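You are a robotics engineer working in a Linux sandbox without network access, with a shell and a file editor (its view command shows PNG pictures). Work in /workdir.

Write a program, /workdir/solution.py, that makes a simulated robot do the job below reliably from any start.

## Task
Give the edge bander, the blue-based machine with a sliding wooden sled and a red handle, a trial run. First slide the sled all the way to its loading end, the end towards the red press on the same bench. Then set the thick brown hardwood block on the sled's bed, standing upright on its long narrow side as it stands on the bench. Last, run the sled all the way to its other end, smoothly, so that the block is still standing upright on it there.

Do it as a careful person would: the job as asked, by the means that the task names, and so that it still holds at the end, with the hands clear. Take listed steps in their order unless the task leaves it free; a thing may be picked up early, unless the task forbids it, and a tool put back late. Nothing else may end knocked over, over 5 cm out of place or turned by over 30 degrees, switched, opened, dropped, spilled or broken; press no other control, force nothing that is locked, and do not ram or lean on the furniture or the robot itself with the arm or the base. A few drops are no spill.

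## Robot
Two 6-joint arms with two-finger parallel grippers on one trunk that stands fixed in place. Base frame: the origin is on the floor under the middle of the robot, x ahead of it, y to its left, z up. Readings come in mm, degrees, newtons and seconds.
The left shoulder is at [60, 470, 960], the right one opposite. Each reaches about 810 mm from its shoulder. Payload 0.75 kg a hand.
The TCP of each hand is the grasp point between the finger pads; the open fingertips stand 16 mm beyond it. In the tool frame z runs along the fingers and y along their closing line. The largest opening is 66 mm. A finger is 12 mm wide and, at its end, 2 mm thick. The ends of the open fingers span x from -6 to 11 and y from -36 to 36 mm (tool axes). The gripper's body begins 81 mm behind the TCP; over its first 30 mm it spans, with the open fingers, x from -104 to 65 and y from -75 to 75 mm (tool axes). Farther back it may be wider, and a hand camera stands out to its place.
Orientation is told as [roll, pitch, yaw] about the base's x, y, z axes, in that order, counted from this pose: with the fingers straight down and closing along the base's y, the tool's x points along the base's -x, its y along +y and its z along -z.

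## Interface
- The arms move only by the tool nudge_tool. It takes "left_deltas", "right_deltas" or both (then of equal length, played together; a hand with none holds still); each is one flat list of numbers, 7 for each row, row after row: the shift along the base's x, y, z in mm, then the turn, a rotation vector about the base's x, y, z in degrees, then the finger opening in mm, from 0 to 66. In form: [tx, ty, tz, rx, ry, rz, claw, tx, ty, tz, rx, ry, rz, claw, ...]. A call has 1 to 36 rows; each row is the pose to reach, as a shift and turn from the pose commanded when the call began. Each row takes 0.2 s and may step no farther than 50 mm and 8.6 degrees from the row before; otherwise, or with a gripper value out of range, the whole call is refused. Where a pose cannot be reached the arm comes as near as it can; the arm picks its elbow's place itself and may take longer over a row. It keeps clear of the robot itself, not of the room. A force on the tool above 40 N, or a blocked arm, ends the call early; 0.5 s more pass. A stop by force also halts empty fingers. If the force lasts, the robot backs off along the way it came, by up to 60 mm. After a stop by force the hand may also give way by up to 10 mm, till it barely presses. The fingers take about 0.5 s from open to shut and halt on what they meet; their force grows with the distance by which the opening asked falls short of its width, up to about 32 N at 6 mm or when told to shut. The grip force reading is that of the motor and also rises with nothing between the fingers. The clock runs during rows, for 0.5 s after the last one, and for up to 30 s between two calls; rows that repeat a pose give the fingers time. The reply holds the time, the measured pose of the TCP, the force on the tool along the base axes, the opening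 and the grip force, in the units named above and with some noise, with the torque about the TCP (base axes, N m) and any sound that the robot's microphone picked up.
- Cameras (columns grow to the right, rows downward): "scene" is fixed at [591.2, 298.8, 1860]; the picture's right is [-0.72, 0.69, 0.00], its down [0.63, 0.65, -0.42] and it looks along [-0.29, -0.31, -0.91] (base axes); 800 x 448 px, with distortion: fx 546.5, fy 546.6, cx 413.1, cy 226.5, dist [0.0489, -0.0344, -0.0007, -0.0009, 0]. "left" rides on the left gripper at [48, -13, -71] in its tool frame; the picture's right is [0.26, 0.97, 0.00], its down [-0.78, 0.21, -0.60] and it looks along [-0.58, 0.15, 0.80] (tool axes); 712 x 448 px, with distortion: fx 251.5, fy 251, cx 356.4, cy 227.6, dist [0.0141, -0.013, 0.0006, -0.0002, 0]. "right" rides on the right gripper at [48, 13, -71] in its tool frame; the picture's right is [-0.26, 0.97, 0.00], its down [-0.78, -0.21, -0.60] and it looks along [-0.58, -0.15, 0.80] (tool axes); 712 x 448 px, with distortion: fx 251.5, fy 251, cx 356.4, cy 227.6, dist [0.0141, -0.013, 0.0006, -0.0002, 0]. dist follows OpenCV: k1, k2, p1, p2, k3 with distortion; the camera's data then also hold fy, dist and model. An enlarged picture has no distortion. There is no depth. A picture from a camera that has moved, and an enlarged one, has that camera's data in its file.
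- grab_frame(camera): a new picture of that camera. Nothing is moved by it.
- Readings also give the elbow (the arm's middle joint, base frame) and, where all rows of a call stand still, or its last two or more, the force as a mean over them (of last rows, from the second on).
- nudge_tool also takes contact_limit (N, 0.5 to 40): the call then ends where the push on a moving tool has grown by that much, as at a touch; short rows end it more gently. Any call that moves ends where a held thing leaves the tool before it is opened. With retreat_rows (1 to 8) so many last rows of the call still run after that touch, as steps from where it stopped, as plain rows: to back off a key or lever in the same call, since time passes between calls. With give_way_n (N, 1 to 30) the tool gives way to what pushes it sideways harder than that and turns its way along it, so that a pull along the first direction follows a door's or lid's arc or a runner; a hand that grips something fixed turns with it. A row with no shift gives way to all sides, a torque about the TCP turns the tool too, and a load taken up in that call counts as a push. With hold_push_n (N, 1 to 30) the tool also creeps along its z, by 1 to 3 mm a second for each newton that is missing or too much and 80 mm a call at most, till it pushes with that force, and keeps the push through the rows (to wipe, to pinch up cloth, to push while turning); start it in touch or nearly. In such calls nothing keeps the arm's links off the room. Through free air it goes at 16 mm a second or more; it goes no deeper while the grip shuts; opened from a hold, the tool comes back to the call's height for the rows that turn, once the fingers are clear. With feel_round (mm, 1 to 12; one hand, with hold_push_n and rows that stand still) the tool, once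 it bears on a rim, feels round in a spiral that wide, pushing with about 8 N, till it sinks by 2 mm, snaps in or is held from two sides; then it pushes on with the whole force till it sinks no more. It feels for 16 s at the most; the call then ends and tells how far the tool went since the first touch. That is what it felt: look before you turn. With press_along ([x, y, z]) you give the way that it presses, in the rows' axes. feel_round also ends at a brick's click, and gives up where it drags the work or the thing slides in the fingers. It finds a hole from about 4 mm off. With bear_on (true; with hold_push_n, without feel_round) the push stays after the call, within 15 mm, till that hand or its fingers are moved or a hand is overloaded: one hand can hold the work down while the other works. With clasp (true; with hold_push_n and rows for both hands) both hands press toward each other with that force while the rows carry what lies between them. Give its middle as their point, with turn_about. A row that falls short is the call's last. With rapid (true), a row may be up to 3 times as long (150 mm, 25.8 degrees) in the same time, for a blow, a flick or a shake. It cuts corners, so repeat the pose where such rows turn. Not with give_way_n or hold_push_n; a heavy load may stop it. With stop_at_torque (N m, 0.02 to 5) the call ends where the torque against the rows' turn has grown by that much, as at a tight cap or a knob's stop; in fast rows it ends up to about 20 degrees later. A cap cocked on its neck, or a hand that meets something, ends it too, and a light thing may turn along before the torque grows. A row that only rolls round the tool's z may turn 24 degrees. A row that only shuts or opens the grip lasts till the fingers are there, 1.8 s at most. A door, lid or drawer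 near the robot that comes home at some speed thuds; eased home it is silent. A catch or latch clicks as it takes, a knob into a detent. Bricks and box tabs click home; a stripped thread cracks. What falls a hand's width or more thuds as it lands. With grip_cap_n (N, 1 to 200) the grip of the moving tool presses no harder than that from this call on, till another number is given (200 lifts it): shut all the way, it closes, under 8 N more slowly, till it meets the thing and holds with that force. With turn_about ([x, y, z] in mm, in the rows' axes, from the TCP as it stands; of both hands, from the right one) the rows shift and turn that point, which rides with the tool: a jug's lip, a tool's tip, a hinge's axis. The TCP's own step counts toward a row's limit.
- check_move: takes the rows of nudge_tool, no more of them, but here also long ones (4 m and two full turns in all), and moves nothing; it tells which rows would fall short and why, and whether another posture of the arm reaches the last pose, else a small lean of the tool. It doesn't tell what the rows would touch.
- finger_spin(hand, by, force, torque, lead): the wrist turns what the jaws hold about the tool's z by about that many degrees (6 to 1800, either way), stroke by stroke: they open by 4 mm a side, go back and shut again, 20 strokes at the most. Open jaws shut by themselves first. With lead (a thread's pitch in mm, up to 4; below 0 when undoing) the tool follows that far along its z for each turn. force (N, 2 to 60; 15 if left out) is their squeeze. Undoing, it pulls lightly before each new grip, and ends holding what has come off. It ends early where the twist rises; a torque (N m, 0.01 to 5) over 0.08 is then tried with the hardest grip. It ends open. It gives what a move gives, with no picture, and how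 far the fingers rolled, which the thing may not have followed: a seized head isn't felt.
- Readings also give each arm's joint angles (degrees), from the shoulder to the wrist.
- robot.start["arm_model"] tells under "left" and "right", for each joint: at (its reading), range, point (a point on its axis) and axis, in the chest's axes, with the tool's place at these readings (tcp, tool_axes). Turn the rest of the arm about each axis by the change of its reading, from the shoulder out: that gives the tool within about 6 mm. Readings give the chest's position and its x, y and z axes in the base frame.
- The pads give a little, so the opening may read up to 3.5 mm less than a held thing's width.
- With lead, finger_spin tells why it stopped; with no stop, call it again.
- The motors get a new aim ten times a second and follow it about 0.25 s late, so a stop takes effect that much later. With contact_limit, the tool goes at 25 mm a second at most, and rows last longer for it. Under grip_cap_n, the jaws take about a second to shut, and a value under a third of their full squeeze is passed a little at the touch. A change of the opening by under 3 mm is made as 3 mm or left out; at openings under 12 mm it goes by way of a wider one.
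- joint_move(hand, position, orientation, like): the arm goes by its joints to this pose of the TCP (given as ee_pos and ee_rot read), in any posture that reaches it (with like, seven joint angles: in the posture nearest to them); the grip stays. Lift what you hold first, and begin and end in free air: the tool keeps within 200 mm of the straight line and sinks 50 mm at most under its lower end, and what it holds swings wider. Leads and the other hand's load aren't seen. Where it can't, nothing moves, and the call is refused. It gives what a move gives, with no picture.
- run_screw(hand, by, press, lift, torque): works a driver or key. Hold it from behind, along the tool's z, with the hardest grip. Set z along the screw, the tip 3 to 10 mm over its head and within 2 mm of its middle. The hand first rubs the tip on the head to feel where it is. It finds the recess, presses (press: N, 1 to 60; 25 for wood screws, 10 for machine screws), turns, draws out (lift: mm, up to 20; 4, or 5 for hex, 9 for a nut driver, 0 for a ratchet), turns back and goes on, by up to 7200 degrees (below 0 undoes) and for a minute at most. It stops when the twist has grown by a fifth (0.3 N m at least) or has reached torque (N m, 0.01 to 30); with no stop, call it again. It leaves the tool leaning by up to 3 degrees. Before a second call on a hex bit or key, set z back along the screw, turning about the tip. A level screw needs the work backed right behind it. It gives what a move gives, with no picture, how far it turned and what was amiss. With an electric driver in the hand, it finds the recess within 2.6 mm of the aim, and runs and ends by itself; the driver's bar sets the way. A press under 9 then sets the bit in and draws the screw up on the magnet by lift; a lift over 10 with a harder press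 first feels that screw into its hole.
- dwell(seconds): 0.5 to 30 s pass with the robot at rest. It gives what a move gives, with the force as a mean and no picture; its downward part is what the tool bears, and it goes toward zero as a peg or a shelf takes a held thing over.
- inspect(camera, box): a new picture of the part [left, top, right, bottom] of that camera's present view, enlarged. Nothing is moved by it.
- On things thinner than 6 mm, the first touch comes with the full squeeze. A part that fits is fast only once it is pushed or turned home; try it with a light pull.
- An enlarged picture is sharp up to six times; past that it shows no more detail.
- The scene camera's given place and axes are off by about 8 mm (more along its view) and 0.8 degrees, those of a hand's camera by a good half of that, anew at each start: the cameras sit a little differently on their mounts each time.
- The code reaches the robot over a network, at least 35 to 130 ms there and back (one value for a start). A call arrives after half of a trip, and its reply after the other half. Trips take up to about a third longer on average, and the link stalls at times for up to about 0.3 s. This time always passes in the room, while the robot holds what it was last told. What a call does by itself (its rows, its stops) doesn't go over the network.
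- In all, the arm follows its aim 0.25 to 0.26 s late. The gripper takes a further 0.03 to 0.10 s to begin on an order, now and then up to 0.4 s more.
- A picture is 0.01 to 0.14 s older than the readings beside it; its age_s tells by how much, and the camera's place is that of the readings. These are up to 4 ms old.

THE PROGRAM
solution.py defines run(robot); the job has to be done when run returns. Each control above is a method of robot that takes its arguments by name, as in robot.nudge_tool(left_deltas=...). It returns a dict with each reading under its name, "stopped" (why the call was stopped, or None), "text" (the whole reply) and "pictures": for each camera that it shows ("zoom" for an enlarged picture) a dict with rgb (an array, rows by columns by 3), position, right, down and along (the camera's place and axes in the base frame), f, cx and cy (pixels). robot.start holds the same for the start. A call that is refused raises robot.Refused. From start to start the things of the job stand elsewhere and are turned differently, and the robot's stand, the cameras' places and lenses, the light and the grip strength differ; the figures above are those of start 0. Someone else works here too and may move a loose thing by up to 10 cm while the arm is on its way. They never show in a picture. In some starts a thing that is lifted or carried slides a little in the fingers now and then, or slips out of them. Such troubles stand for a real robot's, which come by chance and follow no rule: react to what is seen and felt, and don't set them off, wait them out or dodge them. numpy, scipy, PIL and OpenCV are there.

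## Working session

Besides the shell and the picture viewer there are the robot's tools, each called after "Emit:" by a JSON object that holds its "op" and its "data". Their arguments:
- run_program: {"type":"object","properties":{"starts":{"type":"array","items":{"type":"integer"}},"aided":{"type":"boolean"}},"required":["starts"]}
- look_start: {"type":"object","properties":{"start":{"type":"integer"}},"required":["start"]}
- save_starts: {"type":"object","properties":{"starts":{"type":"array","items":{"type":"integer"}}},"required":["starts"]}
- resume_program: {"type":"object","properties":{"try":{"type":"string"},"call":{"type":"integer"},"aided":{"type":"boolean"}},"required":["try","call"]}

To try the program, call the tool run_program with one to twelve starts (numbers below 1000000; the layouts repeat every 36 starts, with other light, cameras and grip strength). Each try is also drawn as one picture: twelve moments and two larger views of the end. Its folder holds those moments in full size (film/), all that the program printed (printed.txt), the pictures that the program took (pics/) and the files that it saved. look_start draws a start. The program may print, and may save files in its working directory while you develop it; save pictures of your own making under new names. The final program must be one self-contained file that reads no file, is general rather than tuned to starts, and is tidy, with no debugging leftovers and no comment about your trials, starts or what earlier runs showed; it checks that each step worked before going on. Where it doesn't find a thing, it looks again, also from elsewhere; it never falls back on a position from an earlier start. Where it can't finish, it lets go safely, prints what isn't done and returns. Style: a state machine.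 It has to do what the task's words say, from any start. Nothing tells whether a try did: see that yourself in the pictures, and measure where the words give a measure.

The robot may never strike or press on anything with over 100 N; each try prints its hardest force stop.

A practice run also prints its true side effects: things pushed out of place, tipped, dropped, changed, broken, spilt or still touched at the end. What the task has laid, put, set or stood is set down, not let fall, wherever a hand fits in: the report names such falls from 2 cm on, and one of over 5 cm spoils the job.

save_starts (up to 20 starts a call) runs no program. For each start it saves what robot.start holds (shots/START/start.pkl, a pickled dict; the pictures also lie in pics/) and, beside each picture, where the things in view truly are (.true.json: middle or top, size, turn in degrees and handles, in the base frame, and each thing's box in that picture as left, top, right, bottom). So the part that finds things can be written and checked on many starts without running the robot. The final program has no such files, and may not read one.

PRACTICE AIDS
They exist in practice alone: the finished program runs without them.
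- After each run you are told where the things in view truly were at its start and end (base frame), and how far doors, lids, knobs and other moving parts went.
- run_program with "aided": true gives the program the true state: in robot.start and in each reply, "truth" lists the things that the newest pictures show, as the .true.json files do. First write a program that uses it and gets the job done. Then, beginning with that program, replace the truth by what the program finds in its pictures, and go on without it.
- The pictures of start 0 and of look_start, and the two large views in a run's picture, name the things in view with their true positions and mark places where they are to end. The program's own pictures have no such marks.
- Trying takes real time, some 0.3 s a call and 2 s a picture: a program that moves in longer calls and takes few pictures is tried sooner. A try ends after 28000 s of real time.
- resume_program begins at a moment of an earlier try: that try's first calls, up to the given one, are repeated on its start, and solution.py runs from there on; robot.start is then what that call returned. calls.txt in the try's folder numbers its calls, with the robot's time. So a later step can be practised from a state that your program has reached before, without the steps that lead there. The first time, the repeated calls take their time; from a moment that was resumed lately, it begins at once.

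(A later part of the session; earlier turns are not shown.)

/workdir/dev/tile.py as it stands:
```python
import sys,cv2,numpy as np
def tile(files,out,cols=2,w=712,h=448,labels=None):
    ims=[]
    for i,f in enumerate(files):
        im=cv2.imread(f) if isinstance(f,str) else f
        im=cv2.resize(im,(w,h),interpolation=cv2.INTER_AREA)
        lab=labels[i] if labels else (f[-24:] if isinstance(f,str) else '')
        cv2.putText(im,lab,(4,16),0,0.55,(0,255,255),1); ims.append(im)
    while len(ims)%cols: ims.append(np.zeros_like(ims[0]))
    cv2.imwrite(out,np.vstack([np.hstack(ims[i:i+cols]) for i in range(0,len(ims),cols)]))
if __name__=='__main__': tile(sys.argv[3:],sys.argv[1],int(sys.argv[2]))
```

Emit:
{"op": "run_program", "data": {"starts": [2001,2004,2007,2010,2013,2016,2019,2022,2025,2028,2031,2034]}}

```text
start 2001: the program ran to its end; ended at 165 s after 74 calls; force stops 1, the hardest at 40 N; side effects: none; picture: runs/036_start2001/film.png
truly, at the start (base frame, mm): bander sled middle [546.0, -127.0, 909.0], slid to 120.0 (shut 0.0, open 280.0); hardwood block middle [426.0, 357.0, 892.0], turned -59.0 degrees; bander sled bed top [574.0, -133.0, 910.0], turned -90.0 degrees; glue roller middle [650.0, -162.0, 936.0], turned to -0.0 degrees (shut 0.0, open 360.0); glue roller arm middle [672.0, -162.0, 967.0], slid to -0.0 (shut 0.0, open 30.0); bander heater switch middle [672.0, -318.0, 955.0], turned to -24.0 degrees (shut -24.0, open 24.0); glue heat dial middle [672.0, -395.0, 950.0], turned to -0.0 degrees (shut 0.0, open 120.0)
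truly, at the end (base frame, mm): bander sled middle [546.0, -287.0, 909.0], slid to 280.0 (shut 0.0, open 280.0); hardwood block middle [547.0, -274.0, 953.0], turned -81.0 degrees; bander sled bed top [574.0, -293.0, 910.0], turned -90.0 degrees; teak moulding piece middle [434.0, -620.0, 864.0], turned -90.0 degrees; glue heat dial middle [672.0, -395.0, 950.0], turned to -0.0 degrees (shut 0.0, open 120.0)
truly, parts that move: bander sled slides from 0 (shut) to 280 (open) mm: 120 at the start, -0 to 280 on the way, 280 at the end; glue roller turns from 0 (shut) to 360 (open) degrees: -0 at the start, -0 to -0 on the way, -0 at the end; glue roller arm slides from 0 (shut) to 30 (open) mm: -0 at the start, -0 to -0 on the way, -0 at the end; bander heater switch turns from -24 (shut) to 24 (open) degrees: -24 at the start, -24 to -24 on the way, -24 at the end; glue heat dial turns from 0 (shut) to 120 (open) degrees: -0 at the start, -0 to -0 on the way, -0 at the end; press heater switch turns from -24 (shut) to 24 (open) degrees: -24 at the start, -24 to -24 on the way, -24 at the end; press platen slides from 0 (shut) to 60 (open) mm: 0 at the start, 0 to 0 on the way, 0 at the end; press wheel turns from 0 (shut) to 1080 (open) degrees: 0 at the start, 0 to 0 on the way, 0 at the end
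Done.

start 2004: the program ran to its end; ended at 223 s after 90 calls; force stops 0; side effects: none; picture: runs/036_start2004/film.png
truly, at the start (base frame, mm): bander sled middle [496.0, -127.0, 909.0], slid to 120.0 (shut 0.0, open 280.0); hardwood block middle [515.0, 278.0, 892.0], turned 58.0 degrees; bander sled bed top [524.0, -133.0, 910.0], turned -90.0 degrees; glue roller middle [600.0, -162.0, 936.0], turned to -0.0 degrees (shut 0.0, open 360.0); glue roller arm middle [622.0, -162.0, 967.0], slid to -0.0 (shut 0.0, open 30.0); bander heater switch middle [622.0, -318.0, 955.0], turned to -24.0 degrees (shut -24.0, open 24.0); glue heat dial middle [622.0, -395.0, 950.0], turned to -0.0 degrees (shut 0.0, open 120.0)
truly, at the end (base frame, mm): bander sled middle [496.0, -287.0, 909.0], slid to 280.0 (shut 0.0, open 280.0); hardwood block middle [494.0, -277.0, 953.0], turned 87.0 degrees; press heater switch middle [472.0, 505.0, 915.0], turned to -24.0 degrees (shut -24.0, open 24.0); teak moulding piece middle [384.0, -620.0, 864.0], turned -90.0 degrees; glue heat dial middle [622.0, -395.0, 950.0], turned to -0.0 degrees (shut 0.0, open 120.0); bander heater switch middle [622.0, -318.0, 955.0], turned to -24.0 degrees (shut -24.0, open 24.0); glue brush middle [354.0, 720.0, 858.0], turned -90.0 degrees
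truly, parts that move: bander sled slides from 0 (shut) to 280 (open) mm: 120 at the start, -0 to 280 on the way, 280 at the end; glue roller turns from 0 (shut) to 360 (open) degrees: -0 at the start, -0 to -0 on the way, -0 at the end; glue roller arm slides from 0 (shut) to 30 (open) mm: -0 at the start, -0 to -0 on the way, -0 at the end; bander heater switch turns from -24 (shut) to 24 (open) degrees: -24 at the start, -24 to -24 on the way, -24 at the end; glue heat dial turns from 0 (shut) to 120 (open) degrees: -0 at the start, -0 to -0 on the way, -0 at the end; press heater switch turns from -24 (shut) to 24 (open) degrees: -24 at the start, -24 to -24 on the way, -24 at the end; press wheel turns from 0 (shut) to 1080 (open) degrees: 0 at the start, 0 to 0 on the way, 0 at the end; laminate press wall switch turns from -24 (shut) to 24 (open) degrees: 24 at the start, 24 to 24 on the way, 24 at the end
Done.

start 2007: the program ran to its end; ended at 176 s after 75 calls; force stops 0; side effects: none; picture: runs/036_start2007/film.png
truly, at the start (base frame, mm): bander sled middle [546.0, -177.0, 909.0], slid to 120.0 (shut 0.0, open 280.0); hardwood block middle [484.0, 183.0, 892.0], turned 177.0 degrees; bander sled bed top [574.0, -183.0, 910.0], turned -90.0 degrees; glue roller middle [650.0, -212.0, 936.0], turned to -0.0 degrees (shut 0.0, open 360.0); bander heater switch middle [672.0, -368.0, 955.0], turned to -24.0 degrees (shut -24.0, open 24.0); glue roller arm middle [672.0, -212.0, 967.0], slid to -0.0 (shut 0.0, open 30.0); glue heat dial middle [672.0, -445.0, 950.0], turned to -0.0 degrees (shut 0.0, open 120.0); teak moulding piece middle [434.0, -670.0, 864.0], turned -90.0 degrees
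truly, at the end (base frame, mm): bander sled middle [546.0, -337.0, 909.0], slid to 280.0 (shut 0.0, open 280.0); hardwood block middle [540.0, -320.0, 953.0], turned 98.0 degrees; press heater switch middle [522.0, 455.0, 915.0], turned to -24.0 degrees (shut -24.0, open 24.0); teak moulding piece middle [434.0, -670.0, 864.0], turned -90.0 degrees; glue brush middle [404.0, 670.0, 858.0], turned -90.0 degrees; glue heat dial middle [672.0, -445.0, 950.0], turned to -0.0 degrees (shut 0.0, open 120.0); bander heater switch middle [672.0, -368.0, 955.0], turned to -24.0 degrees (shut -24.0, open 24.0)
truly, parts that move: bander sled slides from 0 (shut) to 280 (open) mm: 120 at the start, -0 to 280 on the way, 280 at the end; glue roller turns from 0 (shut) to 360 (open) degrees: -0 at the start, -0 to -0 on the way, -0 at the end; bander heater switch turns from -24 (shut) to 24 (open) degrees: -24 at the start, -24 to -24 on the way, -24 at the end; glue roller arm slides from 0 (shut) to 30 (open) mm: -0 at the start, -0 to -0 on the way, -0 at the end; glue heat dial turns from 0 (shut) to 120 (open) degrees: -0 at the start, -0 to -0 on the way, -0 at the end; press heater switch turns from -24 (shut) to 24 (open) degrees: -24 at the start, -24 to -24 on the way, -24 at the end; press wheel turns from 0 (shut) to 1080 (open) degrees: 0 at the start, 0 to 0 on the way, 0 at the end
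Done.

start 2010: the program ran to its end; ended at 186 s after 87 calls; force stops 0; side effects: none; picture: runs/036_start2010/film.png
truly, at the start (base frame, mm): bander sled middle [446.0, -177.0, 909.0], slid to 120.0 (shut 0.0, open 280.0); hardwood block middle [440.0, 216.0, 892.0], turned 138.0 degrees; bander sled bed top [474.0, -183.0, 910.0], turned -90.0 degrees; glue roller middle [550.0, -212.0, 936.0], turned to -0.0 degrees (shut 0.0, open 360.0); glue roller arm middle [572.0, -212.0, 967.0], slid to -0.0 (shut 0.0, open 30.0); bander heater switch middle [572.0, -368.0, 955.0], turned to -24.0 degrees (shut -24.0, open 24.0); glue heat dial middle [572.0, -445.0, 950.0], turned to -0.0 degrees (shut 0.0, open 120.0); plywood core middle [589.0, 280.0, 859.0], turned -90.0 degrees; press heater switch middle [422.0, 455.0, 915.0], turned to -24.0 degrees (shut -24.0, open 24.0)
truly, at the end (base frame, mm): bander sled middle [446.0, -337.0, 909.0], slid to 280.0 (shut 0.0, open 280.0); hardwood block middle [445.0, -335.0, 953.0], turned 89.0 degrees; bander sled bed top [474.0, -343.0, 910.0], turned -90.0 degrees; glue heat dial middle [572.0, -445.0, 950.0], turned to -0.0 degrees (shut 0.0, open 120.0); bander heater switch middle [572.0, -368.0, 955.0], turned to -24.0 degrees (shut -24.0, open 24.0); teak moulding piece middle [334.0, -670.0, 864.0], turned -90.0 degrees; glue brush middle [304.0, 670.0, 858.0], turned -90.0 degrees; glue roller middle [550.0, -212.0, 936.0], turned to -0.0 degrees (shut 0.0, open 360.0); glue roller arm middle [572.0, -212.0, 967.0], slid to -0.0 (shut 0.0, open 30.0); plywood core middle [589.0, 280.0, 859.0], turned -90.0 degrees
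truly, parts that move: bander sled slides from 0 (shut) to 280 (open) mm: 120 at the start, -0 to 280 on the way, 280 at the end; glue roller turns from 0 (shut) to 360 (open) degrees: -0 at the start, -0 to -0 on the way, -0 at the end; glue roller arm slides from 0 (shut) to 30 (open) mm: -0 at the start, -0 to -0 on the way, -0 at the end; bander heater switch turns from -24 (shut) to 24 (open) degrees: -24 at the start, -24 to -24 on the way, -24 at the end; glue heat dial turns from 0 (shut) to 120 (open) degrees: -0 at the start, -0 to -0 on the way, -0 at the end; press heater switch turns from -24 (shut) to 24 (open) degrees: -24 at the start, -24 to -24 on the way, -24 at the end; press platen slides from 0 (shut) to 60 (open) mm: 0 at the start, 0 to 0 on the way, 0 at the end; press wheel turns from 0 (shut) to 1080 (open) degrees: 0 at the start, 0 to 0 on the way, 0 at the end
Done.

start 2013: the program ran to its end; ended at 166 s after 70 calls; force stops 0; side effects: none; picture: runs/036_start2013/film.png
truly, at the start (base frame, mm): bander sled middle [496.0, -177.0, 909.0], slid to 120.0 (shut 0.0, open 280.0); hardwood block middle [355.0, 222.0, 892.0], turned 155.0 degrees; bander sled bed top [524.0, -183.0, 910.0], turned -90.0 degrees; glue roller middle [600.0, -212.0, 936.0], turned to -0.0 degrees (shut 0.0, open 360.0); glue roller arm middle [622.0, -212.0, 967.0], slid to -0.0 (shut 0.0, open 30.0); bander heater switch middle [622.0, -368.0, 955.0], turned to -24.0 degrees (shut -24.0, open 24.0); glue heat dial middle [622.0, -445.0, 950.0], turned to -0.0 degrees (shut 0.0, open 120.0)
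truly, at the end (base frame, mm): bander sled middle [496.0, -337.0, 909.0], slid to 280.0 (shut 0.0, open 280.0); hardwood block middle [493.0, -326.0, 953.0], turned 98.0 degrees; bander sled bed top [524.0, -343.0, 910.0], turned -90.0 degrees; press heater switch middle [472.0, 455.0, 915.0], turned to -24.0 degrees (shut -24.0, open 24.0); teak moulding piece middle [384.0, -670.0, 864.0], turned -90.0 degrees; glue brush middle [354.0, 670.0, 858.0], turned -90.0 degrees; glue heat dial middle [622.0, -445.0, 950.0], turned to -0.0 degrees (shut 0.0, open 120.0); bander heater switch middle [622.0, -368.0, 955.0], turned to -24.0 degrees (shut -24.0, open 24.0); press wheel middle [620.0, 670.0, 1115.0], turned to 0.0 degrees (shut 0.0, open 1080.0); glue roller middle [600.0, -212.0, 936.0], turned to -0.0 degrees (shut 0.0, open 360.0); press platen middle [604.0, 670.0, 970.0], slid to 0.0 (shut 0.0, open 60.0); glue roller arm middle [622.0, -212.0, 967.0], slid to -0.0 (shut 0.0, open 30.0)
truly, parts that move: bander sled slides from 0 (shut) to 280 (open) mm: 120 at the start, -0 to 280 on the way, 280 at the end; glue roller turns from 0 (shut) to 360 (open) degrees: -0 at the start, -0 to -0 on the way, -0 at the end; glue roller arm slides from 0 (shut) to 30 (open) mm: -0 at the start, -0 to -0 on the way, -0 at the end; bander heater switch turns from -24 (shut) to 24 (open) degrees: -24 at the start, -24 to -24 on the way, -24 at the end; glue heat dial turns from 0 (shut) to 120 (open) degrees: -0 at the start, -0 to -0 on the way, -0 at the end; press heater switch turns from -24 (shut) to 24 (open) degrees: -24 at the start, -24 to -24 on the way, -24 at the end; press wheel turns from 0 (shut) to 1080 (open) degrees: 0 at the start, 0 to 0 on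 the way, 0 at the end; press platen slides from 0 (shut) to 60 (open) mm: 0 at the start, 0 to 0 on the way, 0 at the end
Done.

start 2016: the program ran to its end; ended at 172 s after 76 calls; force stops 0; side effects: none; picture: runs/036_start2016/film.png
truly, at the start (base frame, mm): bander sled middle [496.0, -77.0, 909.0], slid to 120.0 (shut 0.0, open 280.0); hardwood block middle [315.0, 347.0, 892.0], turned 91.0 degrees; bander sled bed top [524.0, -83.0, 910.0], turned -90.0 degrees; glue roller middle [600.0, -112.0, 936.0], turned to -0.0 degrees (shut 0.0, open 360.0); glue roller arm middle [622.0, -112.0, 967.0], slid to -0.0 (shut 0.0, open 30.0); plywood core middle [463.0, 380.0, 859.0], turned -90.0 degrees; bander heater switch middle [622.0, -268.0, 955.0], turned to -24.0 degrees (shut -24.0, open 24.0); glue heat dial middle [622.0, -345.0, 950.0], turned to -0.0 degrees (shut 0.0, open 120.0)
truly, at the end (base frame, mm): bander sled middle [496.0, -237.0, 909.0], slid to 280.0 (shut 0.0, open 280.0); hardwood block middle [495.0, -235.0, 953.0], turned 88.0 degrees; bander sled bed top [524.0, -243.0, 910.0], turned -90.0 degrees; press heater switch middle [472.0, 555.0, 915.0], turned to -24.0 degrees (shut -24.0, open 24.0); teak moulding piece middle [384.0, -570.0, 864.0], turned -90.0 degrees; plywood core middle [463.0, 380.0, 859.0], turned -90.0 degrees; glue heat dial middle [622.0, -345.0, 950.0], turned to -0.0 degrees (shut 0.0, open 120.0); bander heater switch middle [622.0, -268.0, 955.0], turned to -24.0 degrees (shut -24.0, open 24.0)
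truly, parts that move: bander sled slides from 0 (shut) to 280 (open) mm: 120 at the start, -0 to 280 on the way, 280 at the end; glue roller turns from 0 (shut) to 360 (open) degrees: -0 at the start, -0 to -0 on the way, -0 at the end; glue roller arm slides from 0 (shut) to 30 (open) mm: -0 at the start, -0 to -0 on the way, -0 at the end; bander heater switch turns from -24 (shut) to 24 (open) degrees: -24 at the start, -24 to -24 on the way, -24 at the end; glue heat dial turns from 0 (shut) to 120 (open) degrees: -0 at the start, -0 to -0 on the way, -0 at the end; press heater switch turns from -24 (shut) to 24 (open) degrees: -24 at the start, -24 to -24 on the way, -24 at the end; press wheel turns from 0 (shut) to 1080 (open) degrees: 0 at the start, 0 to 0 on the way, 0 at the end; press platen slides from 0 (shut) to 60 (open) mm: 0 at the start, 0 to 0 on the way, 0 at the end
Done.

start 2019: the program ran to its end; ended at 246 s after 103 calls; force stops 0; side effects: none; picture: runs/036_start2019/film.png
truly, at the start (base frame, mm): bander sled middle [446.0, -177.0, 909.0], slid to 120.0 (shut 0.0, open 280.0); hardwood block middle [311.0, 168.0, 892.0], turned -83.0 degrees; bander sled bed top [474.0, -183.0, 910.0], turned -90.0 degrees; glue roller middle [550.0, -212.0, 936.0], turned to -0.0 degrees (shut 0.0, open 360.0); glue roller arm middle [572.0, -212.0, 967.0], slid to -0.0 (shut 0.0, open 30.0); bander heater switch middle [572.0, -368.0, 955.0], turned to -24.0 degrees (shut -24.0, open 24.0); glue heat dial middle [572.0, -445.0, 950.0], turned to -0.0 degrees (shut 0.0, open 120.0); plywood core middle [433.0, 280.0, 859.0], turned -90.0 degrees; teak veneer panel middle [603.0, 280.0, 852.0], turned -90.0 degrees
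truly, at the end (base frame, mm): bander sled middle [446.0, -337.0, 909.0], slid to 280.0 (shut 0.0, open 280.0); hardwood block middle [445.0, -332.0, 953.0], turned -90.0 degrees; bander sled bed top [474.0, -343.0, 910.0], turned -90.0 degrees; press heater switch middle [422.0, 455.0, 915.0], turned to -24.0 degrees (shut -24.0, open 24.0); plywood core middle [433.0, 280.0, 859.0], turned -90.0 degrees; glue heat dial middle [572.0, -445.0, 950.0], turned to -0.0 degrees (shut 0.0, open 120.0); bander heater switch middle [572.0, -368.0, 955.0], turned to -24.0 degrees (shut -24.0, open 24.0); teak moulding piece middle [334.0, -670.0, 864.0], turned -90.0 degrees; glue brush middle [304.0, 670.0, 858.0], turned -90.0 degrees; press wheel middle [570.0, 670.0, 1115.0], turned to 0.0 degrees (shut 0.0, open 1080.0); glue roller middle [550.0, -212.0, 936.0], turned to -0.0 degrees (shut 0.0, open 360.0); press platen middle [554.0, 670.0, 970.0], slid to 0.0 (shut 0.0, open 60.0); glue roller arm middle [572.0, -212.0, 967.0], slid to -0.0 (shut 0.0, open 30.0)
truly, parts that move: bander sled slides from 0 (shut) to 280 (open) mm: 120 at the start, -0 to 280 on the way, 280 at the end; glue roller turns from 0 (shut) to 360 (open) degrees: -0 at the start, -0 to -0 on the way, -0 at the end; glue roller arm slides from 0 (shut) to 30 (open) mm: -0 at the start, -0 to -0 on the way, -0 at the end; bander heater switch turns from -24 (shut) to 24 (open) degrees: -24 at the start, -24 to -24 on the way, -24 at the end; glue heat dial turns from 0 (shut) to 120 (open) degrees: -0 at the start, -0 to -0 on the way, -0 at the end; press heater switch turns from -24 (shut) to 24 (open) degrees: -24 at the start, -24 to -24 on the way, -24 at the end; press platen slides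 from 0 (shut) to 60 (open) mm: 0 at the start, 0 to 0 on the way, 0 at the end; press wheel turns from 0 (shut) to 1080 (open) degrees: 0 at the start, 0 to 0 on the way, 0 at the end
Done.

start 2022: the program ran to its end; ended at 245 s after 108 calls; force stops 0; side effects: none; picture: runs/036_start2022/film.png
truly, at the start (base frame, mm): bander sled middle [546.0, -126.0, 909.0], slid to 120.0 (shut 0.0, open 280.0); hardwood block middle [458.0, 280.0, 892.0], turned 92.0 degrees; bander sled bed top [574.0, -133.0, 910.0], turned -90.0 degrees; glue roller middle [650.0, -162.0, 936.0], turned to -0.0 degrees (shut 0.0, open 360.0); glue roller arm middle [672.0, -162.0, 967.0], slid to -0.0 (shut 0.0, open 30.0); bander heater switch middle [672.0, -318.0, 955.0], turned to -24.0 degrees (shut -24.0, open 24.0)
truly, at the end (base frame, mm): bander sled middle [546.0, -286.0, 909.0], slid to 280.0 (shut 0.0, open 280.0); hardwood block middle [548.0, -274.0, 953.0], turned 97.0 degrees; press heater switch middle [522.0, 505.0, 915.0], turned to -24.0 degrees (shut -24.0, open 24.0); teak moulding piece middle [434.0, -620.0, 864.0], turned -90.0 degrees; glue brush middle [404.0, 720.0, 858.0], turned -90.0 degrees; glue heat dial middle [672.0, -395.0, 950.0], turned to -0.0 degrees (shut 0.0, open 120.0)
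truly, parts that move: bander sled slides from 0 (shut) to 280 (open) mm: 120 at the start, -0 to 280 on the way, 280 at the end; glue roller turns from 0 (shut) to 360 (open) degrees: -0 at the start, -0 to -0 on the way, -0 at the end; glue roller arm slides from 0 (shut) to 30 (open) mm: -0 at the start, -0 to -0 on the way, -0 at the end; bander heater switch turns from -24 (shut) to 24 (open) degrees: -24 at the start, -24 to -24 on the way, -24 at the end; press heater switch turns from -24 (shut) to 24 (open) degrees: -24 at the start, -24 to -24 on the way, -24 at the end; glue heat dial turns from 0 (shut) to 120 (open) degrees: -0 at the start, -0 to -0 on the way, -0 at the end; press wheel turns from 0 (shut) to 1080 (open) degrees: 0 at the start, 0 to 0 on the way, 0 at the end; press platen slides from 0 (shut) to 60 (open) mm: 0 at the start, 0 to 0 on the way, 0 at the end
Done.

start 2025: the program ran to its end; ended at 176 s after 75 calls; force stops 1, the hardest at 40 N; side effects: none; picture: runs/036_start2025/film.png
truly, at the start (base frame, mm): bander sled middle [546.0, -127.0, 909.0], slid to 120.0 (shut 0.0, open 280.0); hardwood block middle [411.0, 216.0, 892.0], turned 72.0 degrees; bander sled bed top [574.0, -133.0, 910.0], turned -90.0 degrees; glue roller middle [650.0, -162.0, 936.0], turned to -0.0 degrees (shut 0.0, open 360.0); glue roller arm middle [672.0, -162.0, 967.0], slid to -0.0 (shut 0.0, open 30.0); bander heater switch middle [672.0, -318.0, 955.0], turned to -24.0 degrees (shut -24.0, open 24.0); glue heat dial middle [672.0, -395.0, 950.0], turned to -0.0 degrees (shut 0.0, open 120.0); plywood core middle [614.0, 296.0, 859.0], turned -90.0 degrees
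truly, at the end (base frame, mm): bander sled middle [546.0, -287.0, 909.0], slid to 280.0 (shut 0.0, open 280.0); hardwood block middle [546.0, -274.0, 953.0], turned 96.0 degrees; press heater switch middle [522.0, 505.0, 915.0], turned to -24.0 degrees (shut -24.0, open 24.0); teak moulding piece middle [434.0, -620.0, 864.0], turned -90.0 degrees; glue heat dial middle [672.0, -395.0, 950.0], turned to -0.0 degrees (shut 0.0, open 120.0); bander heater switch middle [672.0, -318.0, 955.0], turned to -24.0 degrees (shut -24.0, open 24.0)
truly, parts that move: bander sled slides from 0 (shut) to 280 (open) mm: 120 at the start, -0 to 280 on the way, 280 at the end; glue roller turns from 0 (shut) to 360 (open) degrees: -0 at the start, -0 to -0 on the way, -0 at the end; glue roller arm slides from 0 (shut) to 30 (open) mm: -0 at the start, -0 to -0 on the way, -0 at the end; bander heater switch turns from -24 (shut) to 24 (open) degrees: -24 at the start, -24 to -24 on the way, -24 at the end; glue heat dial turns from 0 (shut) to 120 (open) degrees: -0 at the start, -0 to -0 on the way, -0 at the end; press heater switch turns from -24 (shut) to 24 (open) degrees: -24 at the start, -24 to -24 on the way, -24 at the end; press wheel turns from 0 (shut) to 1080 (open) degrees: 0 at the start, 0 to 0 on the way, 0 at the end; press platen slides from 0 (shut) to 60 (open) mm: 0 at the start, 0 to 0 on the way, 0 at the end
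Done.

start 2028: the program ran to its end; ended at 162 s after 73 calls; force stops 0; side effects: none; picture: runs/036_start2028/film.png
truly, at the start (base frame, mm): bander sled middle [496.0, -127.0, 909.0], slid to 120.0 (shut 0.0, open 280.0); hardwood block middle [325.0, 351.0, 892.0], turned 79.0 degrees; bander sled bed top [524.0, -133.0, 910.0], turned -90.0 degrees; glue roller middle [600.0, -162.0, 936.0], turned to -0.0 degrees (shut 0.0, open 360.0); glue roller arm middle [622.0, -162.0, 967.0], slid to -0.0 (shut 0.0, open 30.0); bander heater switch middle [622.0, -318.0, 955.0], turned to -24.0 degrees (shut -24.0, open 24.0); plywood core middle [494.0, 330.0, 859.0], turned -90.0 degrees; glue heat dial middle [622.0, -395.0, 950.0], turned to -0.0 degrees (shut 0.0, open 120.0)
truly, at the end (base frame, mm): bander sled middle [496.0, -287.0, 909.0], slid to 280.0 (shut 0.0, open 280.0); hardwood block middle [494.0, -285.0, 953.0], turned 90.0 degrees; bander sled bed top [524.0, -293.0, 910.0], turned -90.0 degrees; press heater switch middle [472.0, 505.0, 915.0], turned to -24.0 degrees (shut -24.0, open 24.0); teak moulding piece middle [384.0, -620.0, 864.0], turned -90.0 degrees; plywood core middle [494.0, 330.0, 859.0], turned -90.0 degrees; glue heat dial middle [622.0, -395.0, 950.0], turned to -0.0 degrees (shut 0.0, open 120.0); bander heater switch middle [622.0, -318.0, 955.0], turned to -24.0 degrees (shut -24.0, open 24.0); glue brush middle [354.0, 720.0, 858.0], turned -90.0 degrees
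truly, parts that move: bander sled slides from 0 (shut) to 280 (open) mm: 120 at the start, -0 to 280 on the way, 280 at the end; glue roller turns from 0 (shut) to 360 (open) degrees: -0 at the start, -0 to -0 on the way, -0 at the end; glue roller arm slides from 0 (shut) to 30 (open) mm: -0 at the start, -0 to -0 on the way, -0 at the end; bander heater switch turns from -24 (shut) to 24 (open) degrees: -24 at the start, -24 to -24 on the way, -24 at the end; glue heat dial turns from 0 (shut) to 120 (open) degrees: -0 at the start, -0 to -0 on the way, -0 at the end; press heater switch turns from -24 (shut) to 24 (open) degrees: -24 at the start, -24 to -24 on the way, -24 at the end; press platen slides from 0 (shut) to 60 (open) mm: 0 at the start, 0 to 0 on the way, 0 at the end; press wheel turns from 0 (shut) to 1080 (open) degrees: 0 at the start, 0 to 0 on the way, 0 at the end
Done.

start 2031: the program ran to its end; ended at 168 s after 72 calls; force stops 0; side effects: none; picture: runs/036_start2031/film.png
truly, at the start (base frame, mm): bander sled middle [446.0, -177.0, 909.0], slid to 120.0 (shut 0.0, open 280.0); hardwood block middle [425.0, 283.0, 892.0], turned -115.0 degrees; bander sled bed top [474.0, -183.0, 910.0], turned -90.0 degrees; glue roller middle [550.0, -212.0, 936.0], turned to -0.0 degrees (shut 0.0, open 360.0); glue roller arm middle [572.0, -212.0, 967.0], slid to -0.0 (shut 0.0, open 30.0); bander heater switch middle [572.0, -368.0, 955.0], turned to -24.0 degrees (shut -24.0, open 24.0); glue heat dial middle [572.0, -445.0, 950.0], turned to -0.0 degrees (shut 0.0, open 120.0)
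truly, at the end (base frame, mm): bander sled middle [446.0, -337.0, 909.0], slid to 280.0 (shut 0.0, open 280.0); hardwood block middle [444.0, -328.0, 953.0], turned 89.0 degrees; bander sled bed top [474.0, -343.0, 910.0], turned -90.0 degrees; press heater switch middle [422.0, 455.0, 915.0], turned to -24.0 degrees (shut -24.0, open 24.0); glue heat dial middle [572.0, -445.0, 950.0], turned to -0.0 degrees (shut 0.0, open 120.0); bander heater switch middle [572.0, -368.0, 955.0], turned to -24.0 degrees (shut -24.0, open 24.0); teak moulding piece middle [334.0, -670.0, 864.0], turned -90.0 degrees; glue brush middle [304.0, 670.0, 858.0], turned -90.0 degrees; press platen middle [554.0, 670.0, 970.0], slid to 0.0 (shut 0.0, open 60.0); glue roller middle [550.0, -212.0, 936.0], turned to -0.0 degrees (shut 0.0, open 360.0); glue roller arm middle [572.0, -212.0, 967.0], slid to -0.0 (shut 0.0, open 30.0)
truly, parts that move: bander sled slides from 0 (shut) to 280 (open) mm: 120 at the start, -0 to 280 on the way, 280 at the end; glue roller turns from 0 (shut) to 360 (open) degrees: -0 at the start, -0 to -0 on the way, -0 at the end; glue roller arm slides from 0 (shut) to 30 (open) mm: -0 at the start, -0 to -0 on the way, -0 at the end; bander heater switch turns from -24 (shut) to 24 (open) degrees: -24 at the start, -24 to -24 on the way, -24 at the end; glue heat dial turns from 0 (shut) to 120 (open) degrees: -0 at the start, -0 to -0 on the way, -0 at the end; press heater switch turns from -24 (shut) to 24 (open) degrees: -24 at the start, -24 to -24 on the way, -24 at the end; press platen slides from 0 (shut) to 60 (open) mm: 0 at the start, 0 to 0 on the way, 0 at the end; press wheel turns from 0 (shut) to 1080 (open) degrees: 0 at the start,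 0 to 0 on the way, 0 at the end
Done.

start 2034: the program ran to its end; ended at 247 s after 108 calls; force stops 0; side effects: none; picture: runs/036_start2034/film.png
truly, at the start (base frame, mm): bander sled middle [496.0, -177.0, 909.0], slid to 120.0 (shut 0.0, open 280.0); hardwood block middle [436.0, 246.0, 892.0], turned -96.0 degrees; bander sled bed top [524.0, -183.0, 910.0], turned -90.0 degrees; glue roller middle [600.0, -212.0, 936.0], turned to -0.0 degrees (shut 0.0, open 360.0); glue roller arm middle [622.0, -212.0, 967.0], slid to -0.0 (shut 0.0, open 30.0); bander heater switch middle [622.0, -368.0, 955.0], turned to -24.0 degrees (shut -24.0, open 24.0)
truly, at the end (base frame, mm): bander sled middle [496.0, -337.0, 909.0], slid to 280.0 (shut 0.0, open 280.0); hardwood block middle [493.0, -323.0, 953.0], turned -86.0 degrees; bander sled bed top [524.0, -343.0, 910.0], turned -90.0 degrees; teak moulding piece middle [384.0, -670.0, 864.0], turned -90.0 degrees; glue brush middle [354.0, 670.0, 858.0], turned -90.0 degrees; glue heat dial middle [622.0, -445.0, 950.0], turned to -0.0 degrees (shut 0.0, open 120.0); bander heater switch middle [622.0, -368.0, 955.0], turned to -24.0 degrees (shut -24.0, open 24.0); glue roller middle [600.0, -212.0, 936.0], turned to -0.0 degrees (shut 0.0, open 360.0); glue roller arm middle [622.0, -212.0, 967.0], slid to -0.0 (shut 0.0, open 30.0)
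truly, parts that move: bander sled slides from 0 (shut) to 280 (open) mm: 120 at the start, -0 to 280 on the way, 280 at the end; glue roller turns from 0 (shut) to 360 (open) degrees: -0 at the start, -0 to -0 on the way, -0 at the end; glue roller arm slides from 0 (shut) to 30 (open) mm: -0 at the start, -0 to -0 on the way, -0 at the end; bander heater switch turns from -24 (shut) to 24 (open) degrees: -24 at the start, -24 to -24 on the way, -24 at the end; glue heat dial turns from 0 (shut) to 120 (open) degrees: -0 at the start, -0 to -0 on the way, -0 at the end; press heater switch turns from -24 (shut) to 24 (open) degrees: -24 at the start, -24 to -24 on the way, -24 at the end; press platen slides from 0 (shut) to 60 (open) mm: 0 at the start, 0 to 0 on the way, 0 at the end; press wheel turns from 0 (shut) to 1080 (open) degrees: 0 at the start, 0 to 0 on the way, 0 at the end
Done.
```

```bash
cd /workdir && cmp solution.py dev/clean_036.py && echo "solution.py = the file that ran in 036" && ls runs/036_start2019 runs/036_start2019/film && head -c 2500 runs/036_start2019/calls.txt; echo; cat dev/show.py; for d in runs/036_*; do echo $d $(cat $d/printed.txt | tr '\n' ' '); done
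```

```text
solution.py = the file that ran in 036
runs/036_start2019:
calls.txt
film
film.png
pics
printed.txt
solution.py

runs/036_start2019/film:
00_0s.png
01_15s.png
02_30s.png
03_50s.png
04_67s.png
05_86s.png
06_99s.png
07_131s.png
08_150s.png
09_180s.png
10_206s.png
11_246s.png
1 0.6 s grab_frame
2 7.4 s nudge_tool
3 7.5 s grab_frame
4 11.5 s nudge_tool
5 11.6 s grab_frame
6 15.4 s nudge_tool
7 15.5 s grab_frame
8 18.8 s nudge_tool
9 20.3 s nudge_tool
10 24.3 s nudge_tool
11 25.7 s nudge_tool
12 27.0 s nudge_tool
13 28.4 s nudge_tool
14 29.8 s nudge_tool
15 31.1 s nudge_tool
16 32.7 s nudge_tool
17 35.5 s nudge_tool
18 35.5 s grab_frame
19 39.5 s nudge_tool
20 39.5 s grab_frame
21 42.6 s nudge_tool
22 42.7 s grab_frame
23 50.0 s grab_frame
24 56.9 s grab_frame
25 66.6 s nudge_tool
26 66.6 s grab_frame
27 72.3 s check_move
28 76.3 s nudge_tool
29 76.3 s grab_frame
30 80.0 s nudge_tool
31 80.0 s grab_frame
32 82.1 s nudge_tool
33 82.1 s grab_frame
34 85.8 s nudge_tool
35 87.3 s nudge_tool
36 89.0 s nudge_tool
37 89.1 s grab_frame
38 91.7 s nudge_tool
39 91.8 s grab_frame
40 93.8 s nudge_tool
41 95.6 s nudge_tool
42 98.6 s nudge_tool
43 103.0 s nudge_tool
44 103.0 s grab_frame
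45 109.5 s grab_frame
46 116.6 s grab_frame
47 131.3 s nudge_tool
48 131.3 s grab_frame
49 137.0 s check_move
50 141.2 s nudge_tool
51 141.3 s grab_frame
52 145.0 s nudge_tool
53 145.1 s grab_frame
54 147.8 s nudge_tool
55 147.9 s grab_frame
56 150.1 s nudge_tool
57 150.2 s grab_frame
58 153.9 s nudge_tool
59 155.4 s nudge_tool
60 155.5 s grab_frame
61 158.1 s nudge_tool
62 159.7 s nudge_tool
63 159.7 s grab_frame
64 162.2 s nudge_tool
65 162.2 s grab_frame
66 166.0 s nudge_tool
67 166.3 s grab_frame
68 169.9 s nudge_tool
69 170.0 s grab_frame
70 174.6 s nudge_tool
71 175.9 s nudge_tool
72 177.4 s nudge_tool
73 178.7 s nudge_tool
74 180.1 s nudge_tool
75 181.5 s nudge_tool
76 183.1 s nudge_tool
77 184.5 s nudge_tool
78 185.8 s nudge_tool
79 187.2 s nudge_tool
80 187.3 s grab_frame
81 191.0 s nudge_tool
82 194.1 s nudge_tool
83 198.7 s nudge_tool
84 198.8 s grab_frame
85 205.8 s nudge_tool
86 208.2 s nudge_tool
87 208.2 s grab_frame
88 211.8 s nudge_tool
89 213.4 s nudge_tool
90 220.5 s nudge_tool
91 221.9 s nudge_tool
92 223.3 s nudge_tool
93 224.7 s nudge_tool
94 226.1 s nudge_tool
95 227.4 s nudge_tool
96 228.8 s nudge_tool
97 230.1 s nudge_tool
98 231.7 s nudge_tool
99 234.5 s nudge_tool
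100 234.5 s grab_frame
101 238.0 s nudge_tool
102 238.0 s grab_frame
103 246.0 s nudge_tool

import sys,pickle,cv2,numpy as np
sys.path.insert(0,'dev')
from tile import tile
ims=[];L=[]
for f in sys.argv[2:]:
    if f.endswith('.pkl'): ims.append(np.ascontiguousarray(np.asarray(pickle.load(open(f,'rb'))['pic']['rgb'])[:,:,2::-1]))
    else: ims.append(cv2.imread(f))
    L.append(f[5:])
c=int(sys.argv[1]); w=712 if c<=2 else 1500//c
tile(ims,'dev/t.png',c,w,w*448//712,labels=L)
runs/036_start2001 Done.
runs/036_start2004 Done.
runs/036_start2007 Done.
runs/036_start2010 Done.
runs/036_start2013 Done.
runs/036_start2016 Done.
runs/036_start2019 Done.
runs/036_start2022 Done.
runs/036_start2025 Done.
runs/036_start2028 Done.
runs/036_start2031 Done.
runs/036_start2034 Done.
```

View /workdir/runs/036_start2019/film.png

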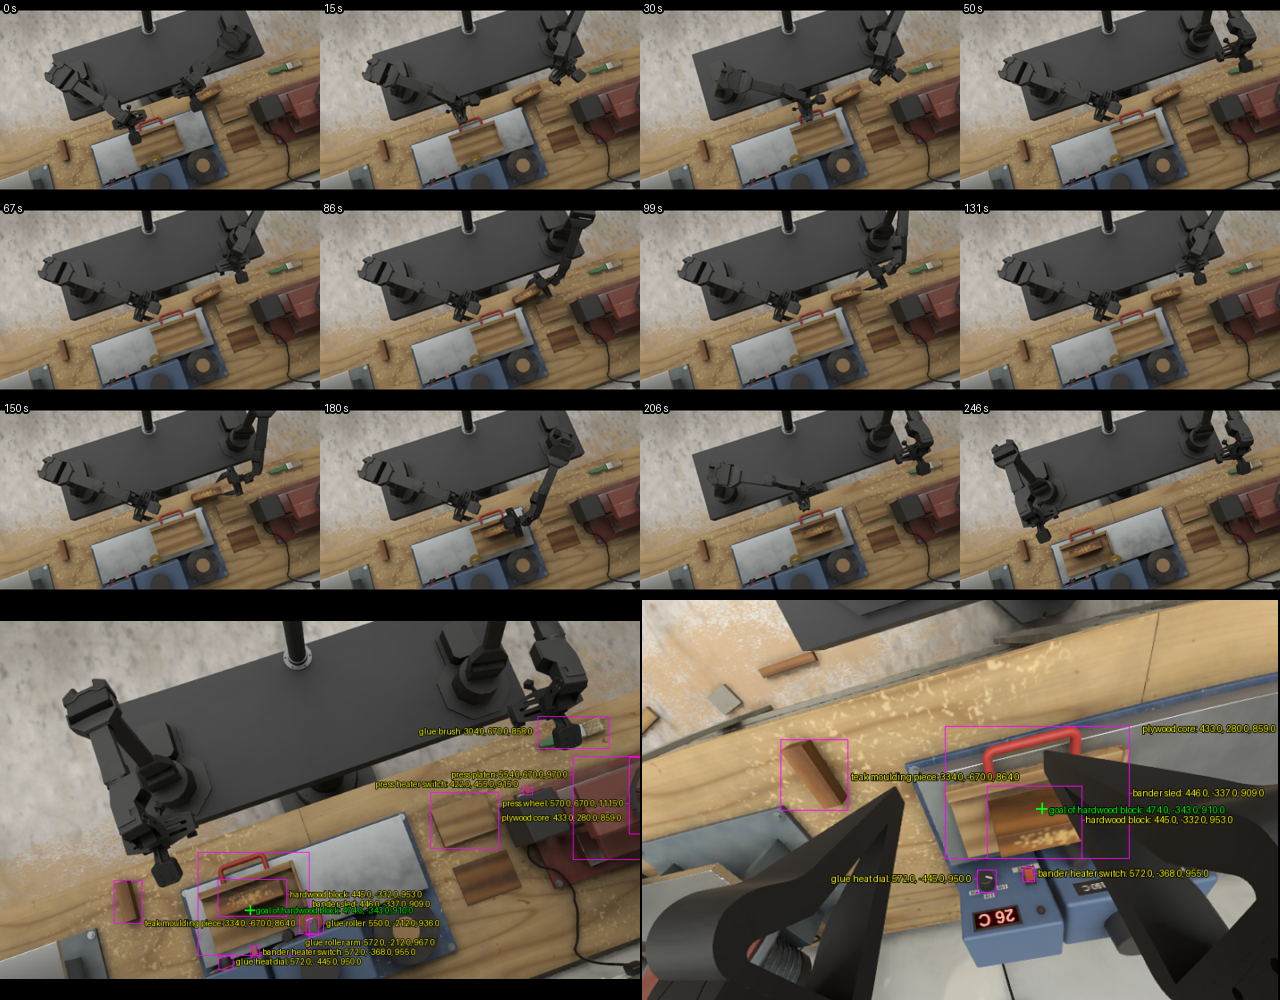

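```bash
cd /workdir && for s in 2004 2019 2022 2034; do echo "== $s"; ls runs/036_start$s/pics | grep png | tr '\n' ' '; echo; awk '{printf "%s:%s%s ", $1,$2,($4=="grab_frame"?"P":($4=="check_move"?"C":""))}' runs/036_start$s/calls.txt; echo; done; for d in runs/036_*; do echo $d plans: $(grep -c check_move $d/calls.txt) force-stop-lines: $(grep -c -i "force" $d/calls.txt); done
python3 - <<'P'
import glob,cv2,numpy as np
ims=[]
for d in sorted(glob.glob('/workdir/runs/036_*')):
    f=sorted(glob.glob(d+'/pics/*right.png'))[-1]
    im=cv2.resize(cv2.imread(f),(400,252)); cv2.putText(im,d[-4:],(5,20),0,0.7,(0,255,255),2); ims.append(im)
cv2.imwrite('/workdir/dev/ends_036.png',np.vstack([np.hstack(ims[i:i+4]) for i in (0,4,8)]))
P
```

```text
== 2004
000_left.png 000_right.png 000_scene.png 001_scene.png 005_scene.png 008_right.png 010_left.png 013_right.png 027_right.png 029_scene.png 031_right.png 032_scene.png 033_scene.png 037_left.png 040_left.png 043_left.png 051_right.png 052_scene.png 053_scene.png 057_left.png 060_left.png 064_left.png 068_left.png 070_left.png 073_right.png 074_right.png 085_right.png 090_right.png 094_right.png 105_right.png 108_right.png 
1:0.5P 2:7.4 3:10.6 4:10.6P 5:16.5 6:16.6P 7:20.0 8:20.0P 9:23.4 10:23.4P 11:26.6 12:28.1 13:31.9 14:33.2 15:34.6 16:35.9 17:37.3 18:38.6 19:41.4 20:44.2 21:44.2P 22:48.0 23:48.1P 24:52.5 25:52.5P 26:60.8P 27:68.5P 28:75.4C 29:79.0 30:79.0P 31:82.0 32:82.1P 33:85.3 34:86.9 35:86.9P 36:89.5 37:91.6 38:93.3 39:96.3 40:99.8 41:99.9P 42:105.5P 43:112.3P 44:127.0C 45:132.0 46:132.0P 47:135.2 48:135.3P 49:138.6 50:140.4 51:142.1 52:142.2P 53:144.7 54:146.5 55:146.5P 56:149.1 57:149.2P 58:153.1 59:153.2P 60:155.3P 61:159.8 62:161.2 63:162.5 64:163.9 65:165.2 66:166.6 67:167.9 68:169.2 69:170.6 70:170.6P 71:173.3 72:176.2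 73:180.8 74:180.8P 75:187.8 76:190.2 77:190.2P 78:193.3 79:194.8 80:202.0 81:203.3 82:204.7 83:206.1 84:207.4 85:209.8 86:212.5 87:212.6P 88:215.9 89:216.0P 90:222.8 
== 2019
000_left.png 000_right.png 000_scene.png 001_scene.png 004_right.png 006_left.png 009_right.png 023_right.png 025_scene.png 027_right.png 028_scene.png 029_scene.png 032_left.png 036_left.png 039_left.png 041_left.png 046_left.png 049_left.png 055_right.png 056_scene.png 057_scene.png 060_left.png 064_left.png 066_left.png 068_left.png 071_left.png 074_left.png 078_left.png 080_left.png 082_right.png 085_right.png 097_right.png 102_right.png 106_right.png 121_right.png 123_right.png 
1:0.6P 2:7.4 3:7.5P 4:11.5 5:11.6P 6:15.4 7:15.5P 8:18.8 9:20.3 10:24.3 11:25.7 12:27.0 13:28.4 14:29.8 15:31.1 16:32.7 17:35.5 18:35.5P 19:39.5 20:39.5P 21:42.6 22:42.7P 23:50.0P 24:56.9P 25:66.6 26:66.6P 27:72.3C 28:76.3 29:76.3P 30:80.0 31:80.0P 32:82.1 33:82.1P 34:85.8 35:87.3 36:89.0 37:89.1P 38:91.7 39:91.8P 40:93.8 41:95.6 42:98.6 43:103.0 44:103.0P 45:109.5P 46:116.6P 47:131.3 48:131.3P 49:137.0C 50:141.2 51:141.3P 52:145.0 53:145.1P 54:147.8 55:147.9P 56:150.1 57:150.2P 58:153.9 59:155.4 60:155.5P 61:158.1 62:159.7 63:159.7P 64:162.2 65:162.2P 66:166.0 67:166.3P 68:169.9 69:170.0P 70:174.6 71:175.9 72:177.4 73:178.7 74:180.1 75:181.5 76:183.1 77:184.5 78:185.8 79:187.2 80:187.3P 81:191.0 82:194.1 83:198.7 84:198.8P 85:205.8 86:208.2 87:208.2P 88:211.8 89:213.4 90:220.5 91:221.9 92:223.3 93:224.7 94:226.1 95:227.4 96:228.8 97:230.1 98:231.7 99:234.5 100:234.5P 101:238.0 102:238.0P 103:246.0 
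== 2022
000_left.png 000_right.png 000_scene.png 001_scene.png 005_scene.png 008_right.png 010_left.png 013_right.png 024_right.png 027_scene.png 029_right.png 030_scene.png 031_scene.png 035_left.png 038_left.png 042_left.png 045_left.png 068_right.png 069_scene.png 070_scene.png 074_left.png 076_left.png 078_left.png 083_left.png 086_left.png 089_left.png 091_right.png 092_right.png 105_right.png 110_right.png 113_right.png 127_right.png 130_right.png 
1:0.5P 2:7.5 3:10.9 4:11.2P 5:18.2 6:18.3P 7:21.7 8:21.8P 9:26.0 10:26.1P 11:29.2 12:30.8 13:34.8 14:36.2 15:37.6 16:39.0 17:40.8 18:43.6 19:43.7P 20:47.3 21:47.4P 22:51.3 23:51.4P 24:59.2P 25:66.3P 26:73.0C 27:77.2 28:77.3P 29:80.5 30:80.6P 31:84.0 32:85.5 33:85.6P 34:88.3 35:90.1 36:90.2P 37:92.0 38:94.8 39:96.2 40:97.6 41:99.0 42:100.4 43:101.8 44:103.2 45:104.6 46:106.0 47:107.4 48:108.8 49:110.2 50:111.6 51:114.0 52:117.0 53:121.2 54:121.3P 55:128.5P 56:134.4P 57:140.1C 58:144.5 59:144.6P 60:149.3 61:149.4P 62:151.3 63:151.4P 64:155.4 65:157.2 66:158.8 67:158.9P 68:161.5 69:163.1 70:163.2P 71:165.9 72:166.0P 73:170.2 74:170.3P 75:171.9P 76:176.4 77:177.8 78:179.2 79:180.6 80:182.0 81:183.4 82:184.8 83:186.2 84:187.6 85:188.9 86:189.0P 87:192.9 88:195.9 89:200.6 90:200.6P 91:206.7 92:209.1 93:209.2P 94:212.4 95:214.1 96:221.3 97:222.7 98:224.1 99:225.4 100:226.8 101:228.2 102:229.6 103:231.2 104:234.1 105:234.1P 106:237.5 107:237.6P 108:244.9 
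== 2034
000_left.png 000_right.png 000_scene.png 001_scene.png 004_right.png 006_left.png 009_right.png 021_right.png 024_scene.png 026_right.png 027_scene.png 028_scene.png 031_left.png 035_left.png 038_left.png 041_left.png 045_left.png 067_right.png 068_scene.png 069_scene.png 072_left.png 076_left.png 078_left.png 080_left.png 084_left.png 087_left.png 089_left.png 092_right.png 093_right.png 105_right.png 110_right.png 114_right.png 128_right.png 130_right.png 
1:0.5P 2:6.1 3:6.2P 4:10.0 5:10.1P 6:13.5 7:13.6P 8:16.7 9:18.3 10:22.2 11:23.6 12:24.9 13:26.2 14:27.6 15:29.1 16:31.9 17:31.9P 18:35.9 19:36.0P 20:38.8 21:38.9P 22:46.7P 23:53.6P 24:63.2 25:63.2P 26:69.0C 27:73.2 28:73.2P 29:75.8 30:75.9P 31:79.0 32:80.5 33:80.6P 34:83.2 35:84.9 36:85.0P 37:87.0 38:90.0 39:91.3 40:92.7 41:94.0 42:95.4 43:96.7 44:98.1 45:99.4 46:100.8 47:102.1 48:103.5 49:104.8 50:106.4 51:109.3 52:113.4 53:113.5P 54:121.4P 55:127.0P 56:141.2 57:141.2P 58:145.6C 59:149.8 60:149.8P 61:153.9 62:153.9P 63:155.8 64:155.8P 65:159.8 66:161.3 67:161.3P 68:163.9 69:165.5 70:165.5P 71:168.1 72:168.1P 73:172.3 74:172.4P 75:174.2P 76:178.3 77:179.7 78:181.0 79:182.4 80:183.7 81:185.1 82:186.4 83:187.7 84:189.1 85:190.4 86:190.5P 87:193.4 88:196.4 89:201.2 90:201.2P 91:207.7 92:210.1 93:210.1P 94:213.3 95:214.8 96:222.0 97:223.3 98:224.7 99:226.0 100:227.4 101:228.8 102:230.2 103:232.6 104:235.3 105:235.3P 106:238.9 107:238.9P 108:246.8 
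runs/036_start2001 plans: 1 force-stop-lines: 0
runs/036_start2004 plans: 2 force-stop-lines: 0
runs/036_start2007 plans: 1 force-stop-lines: 0
runs/036_start2010 plans: 1 force-stop-lines: 0
runs/036_start2013 plans: 1 force-stop-lines: 0
runs/036_start2016 plans: 1 force-stop-lines: 0
runs/036_start2019 plans: 2 force-stop-lines: 0
runs/036_start2022 plans: 2 force-stop-lines: 0
runs/036_start2025 plans: 1 force-stop-lines: 0
runs/036_start2028 plans: 1 force-stop-lines: 0
runs/036_start2031 plans: 1 force-stop-lines: 0
runs/036_start2034 plans: 2 force-stop-lines: 0
```

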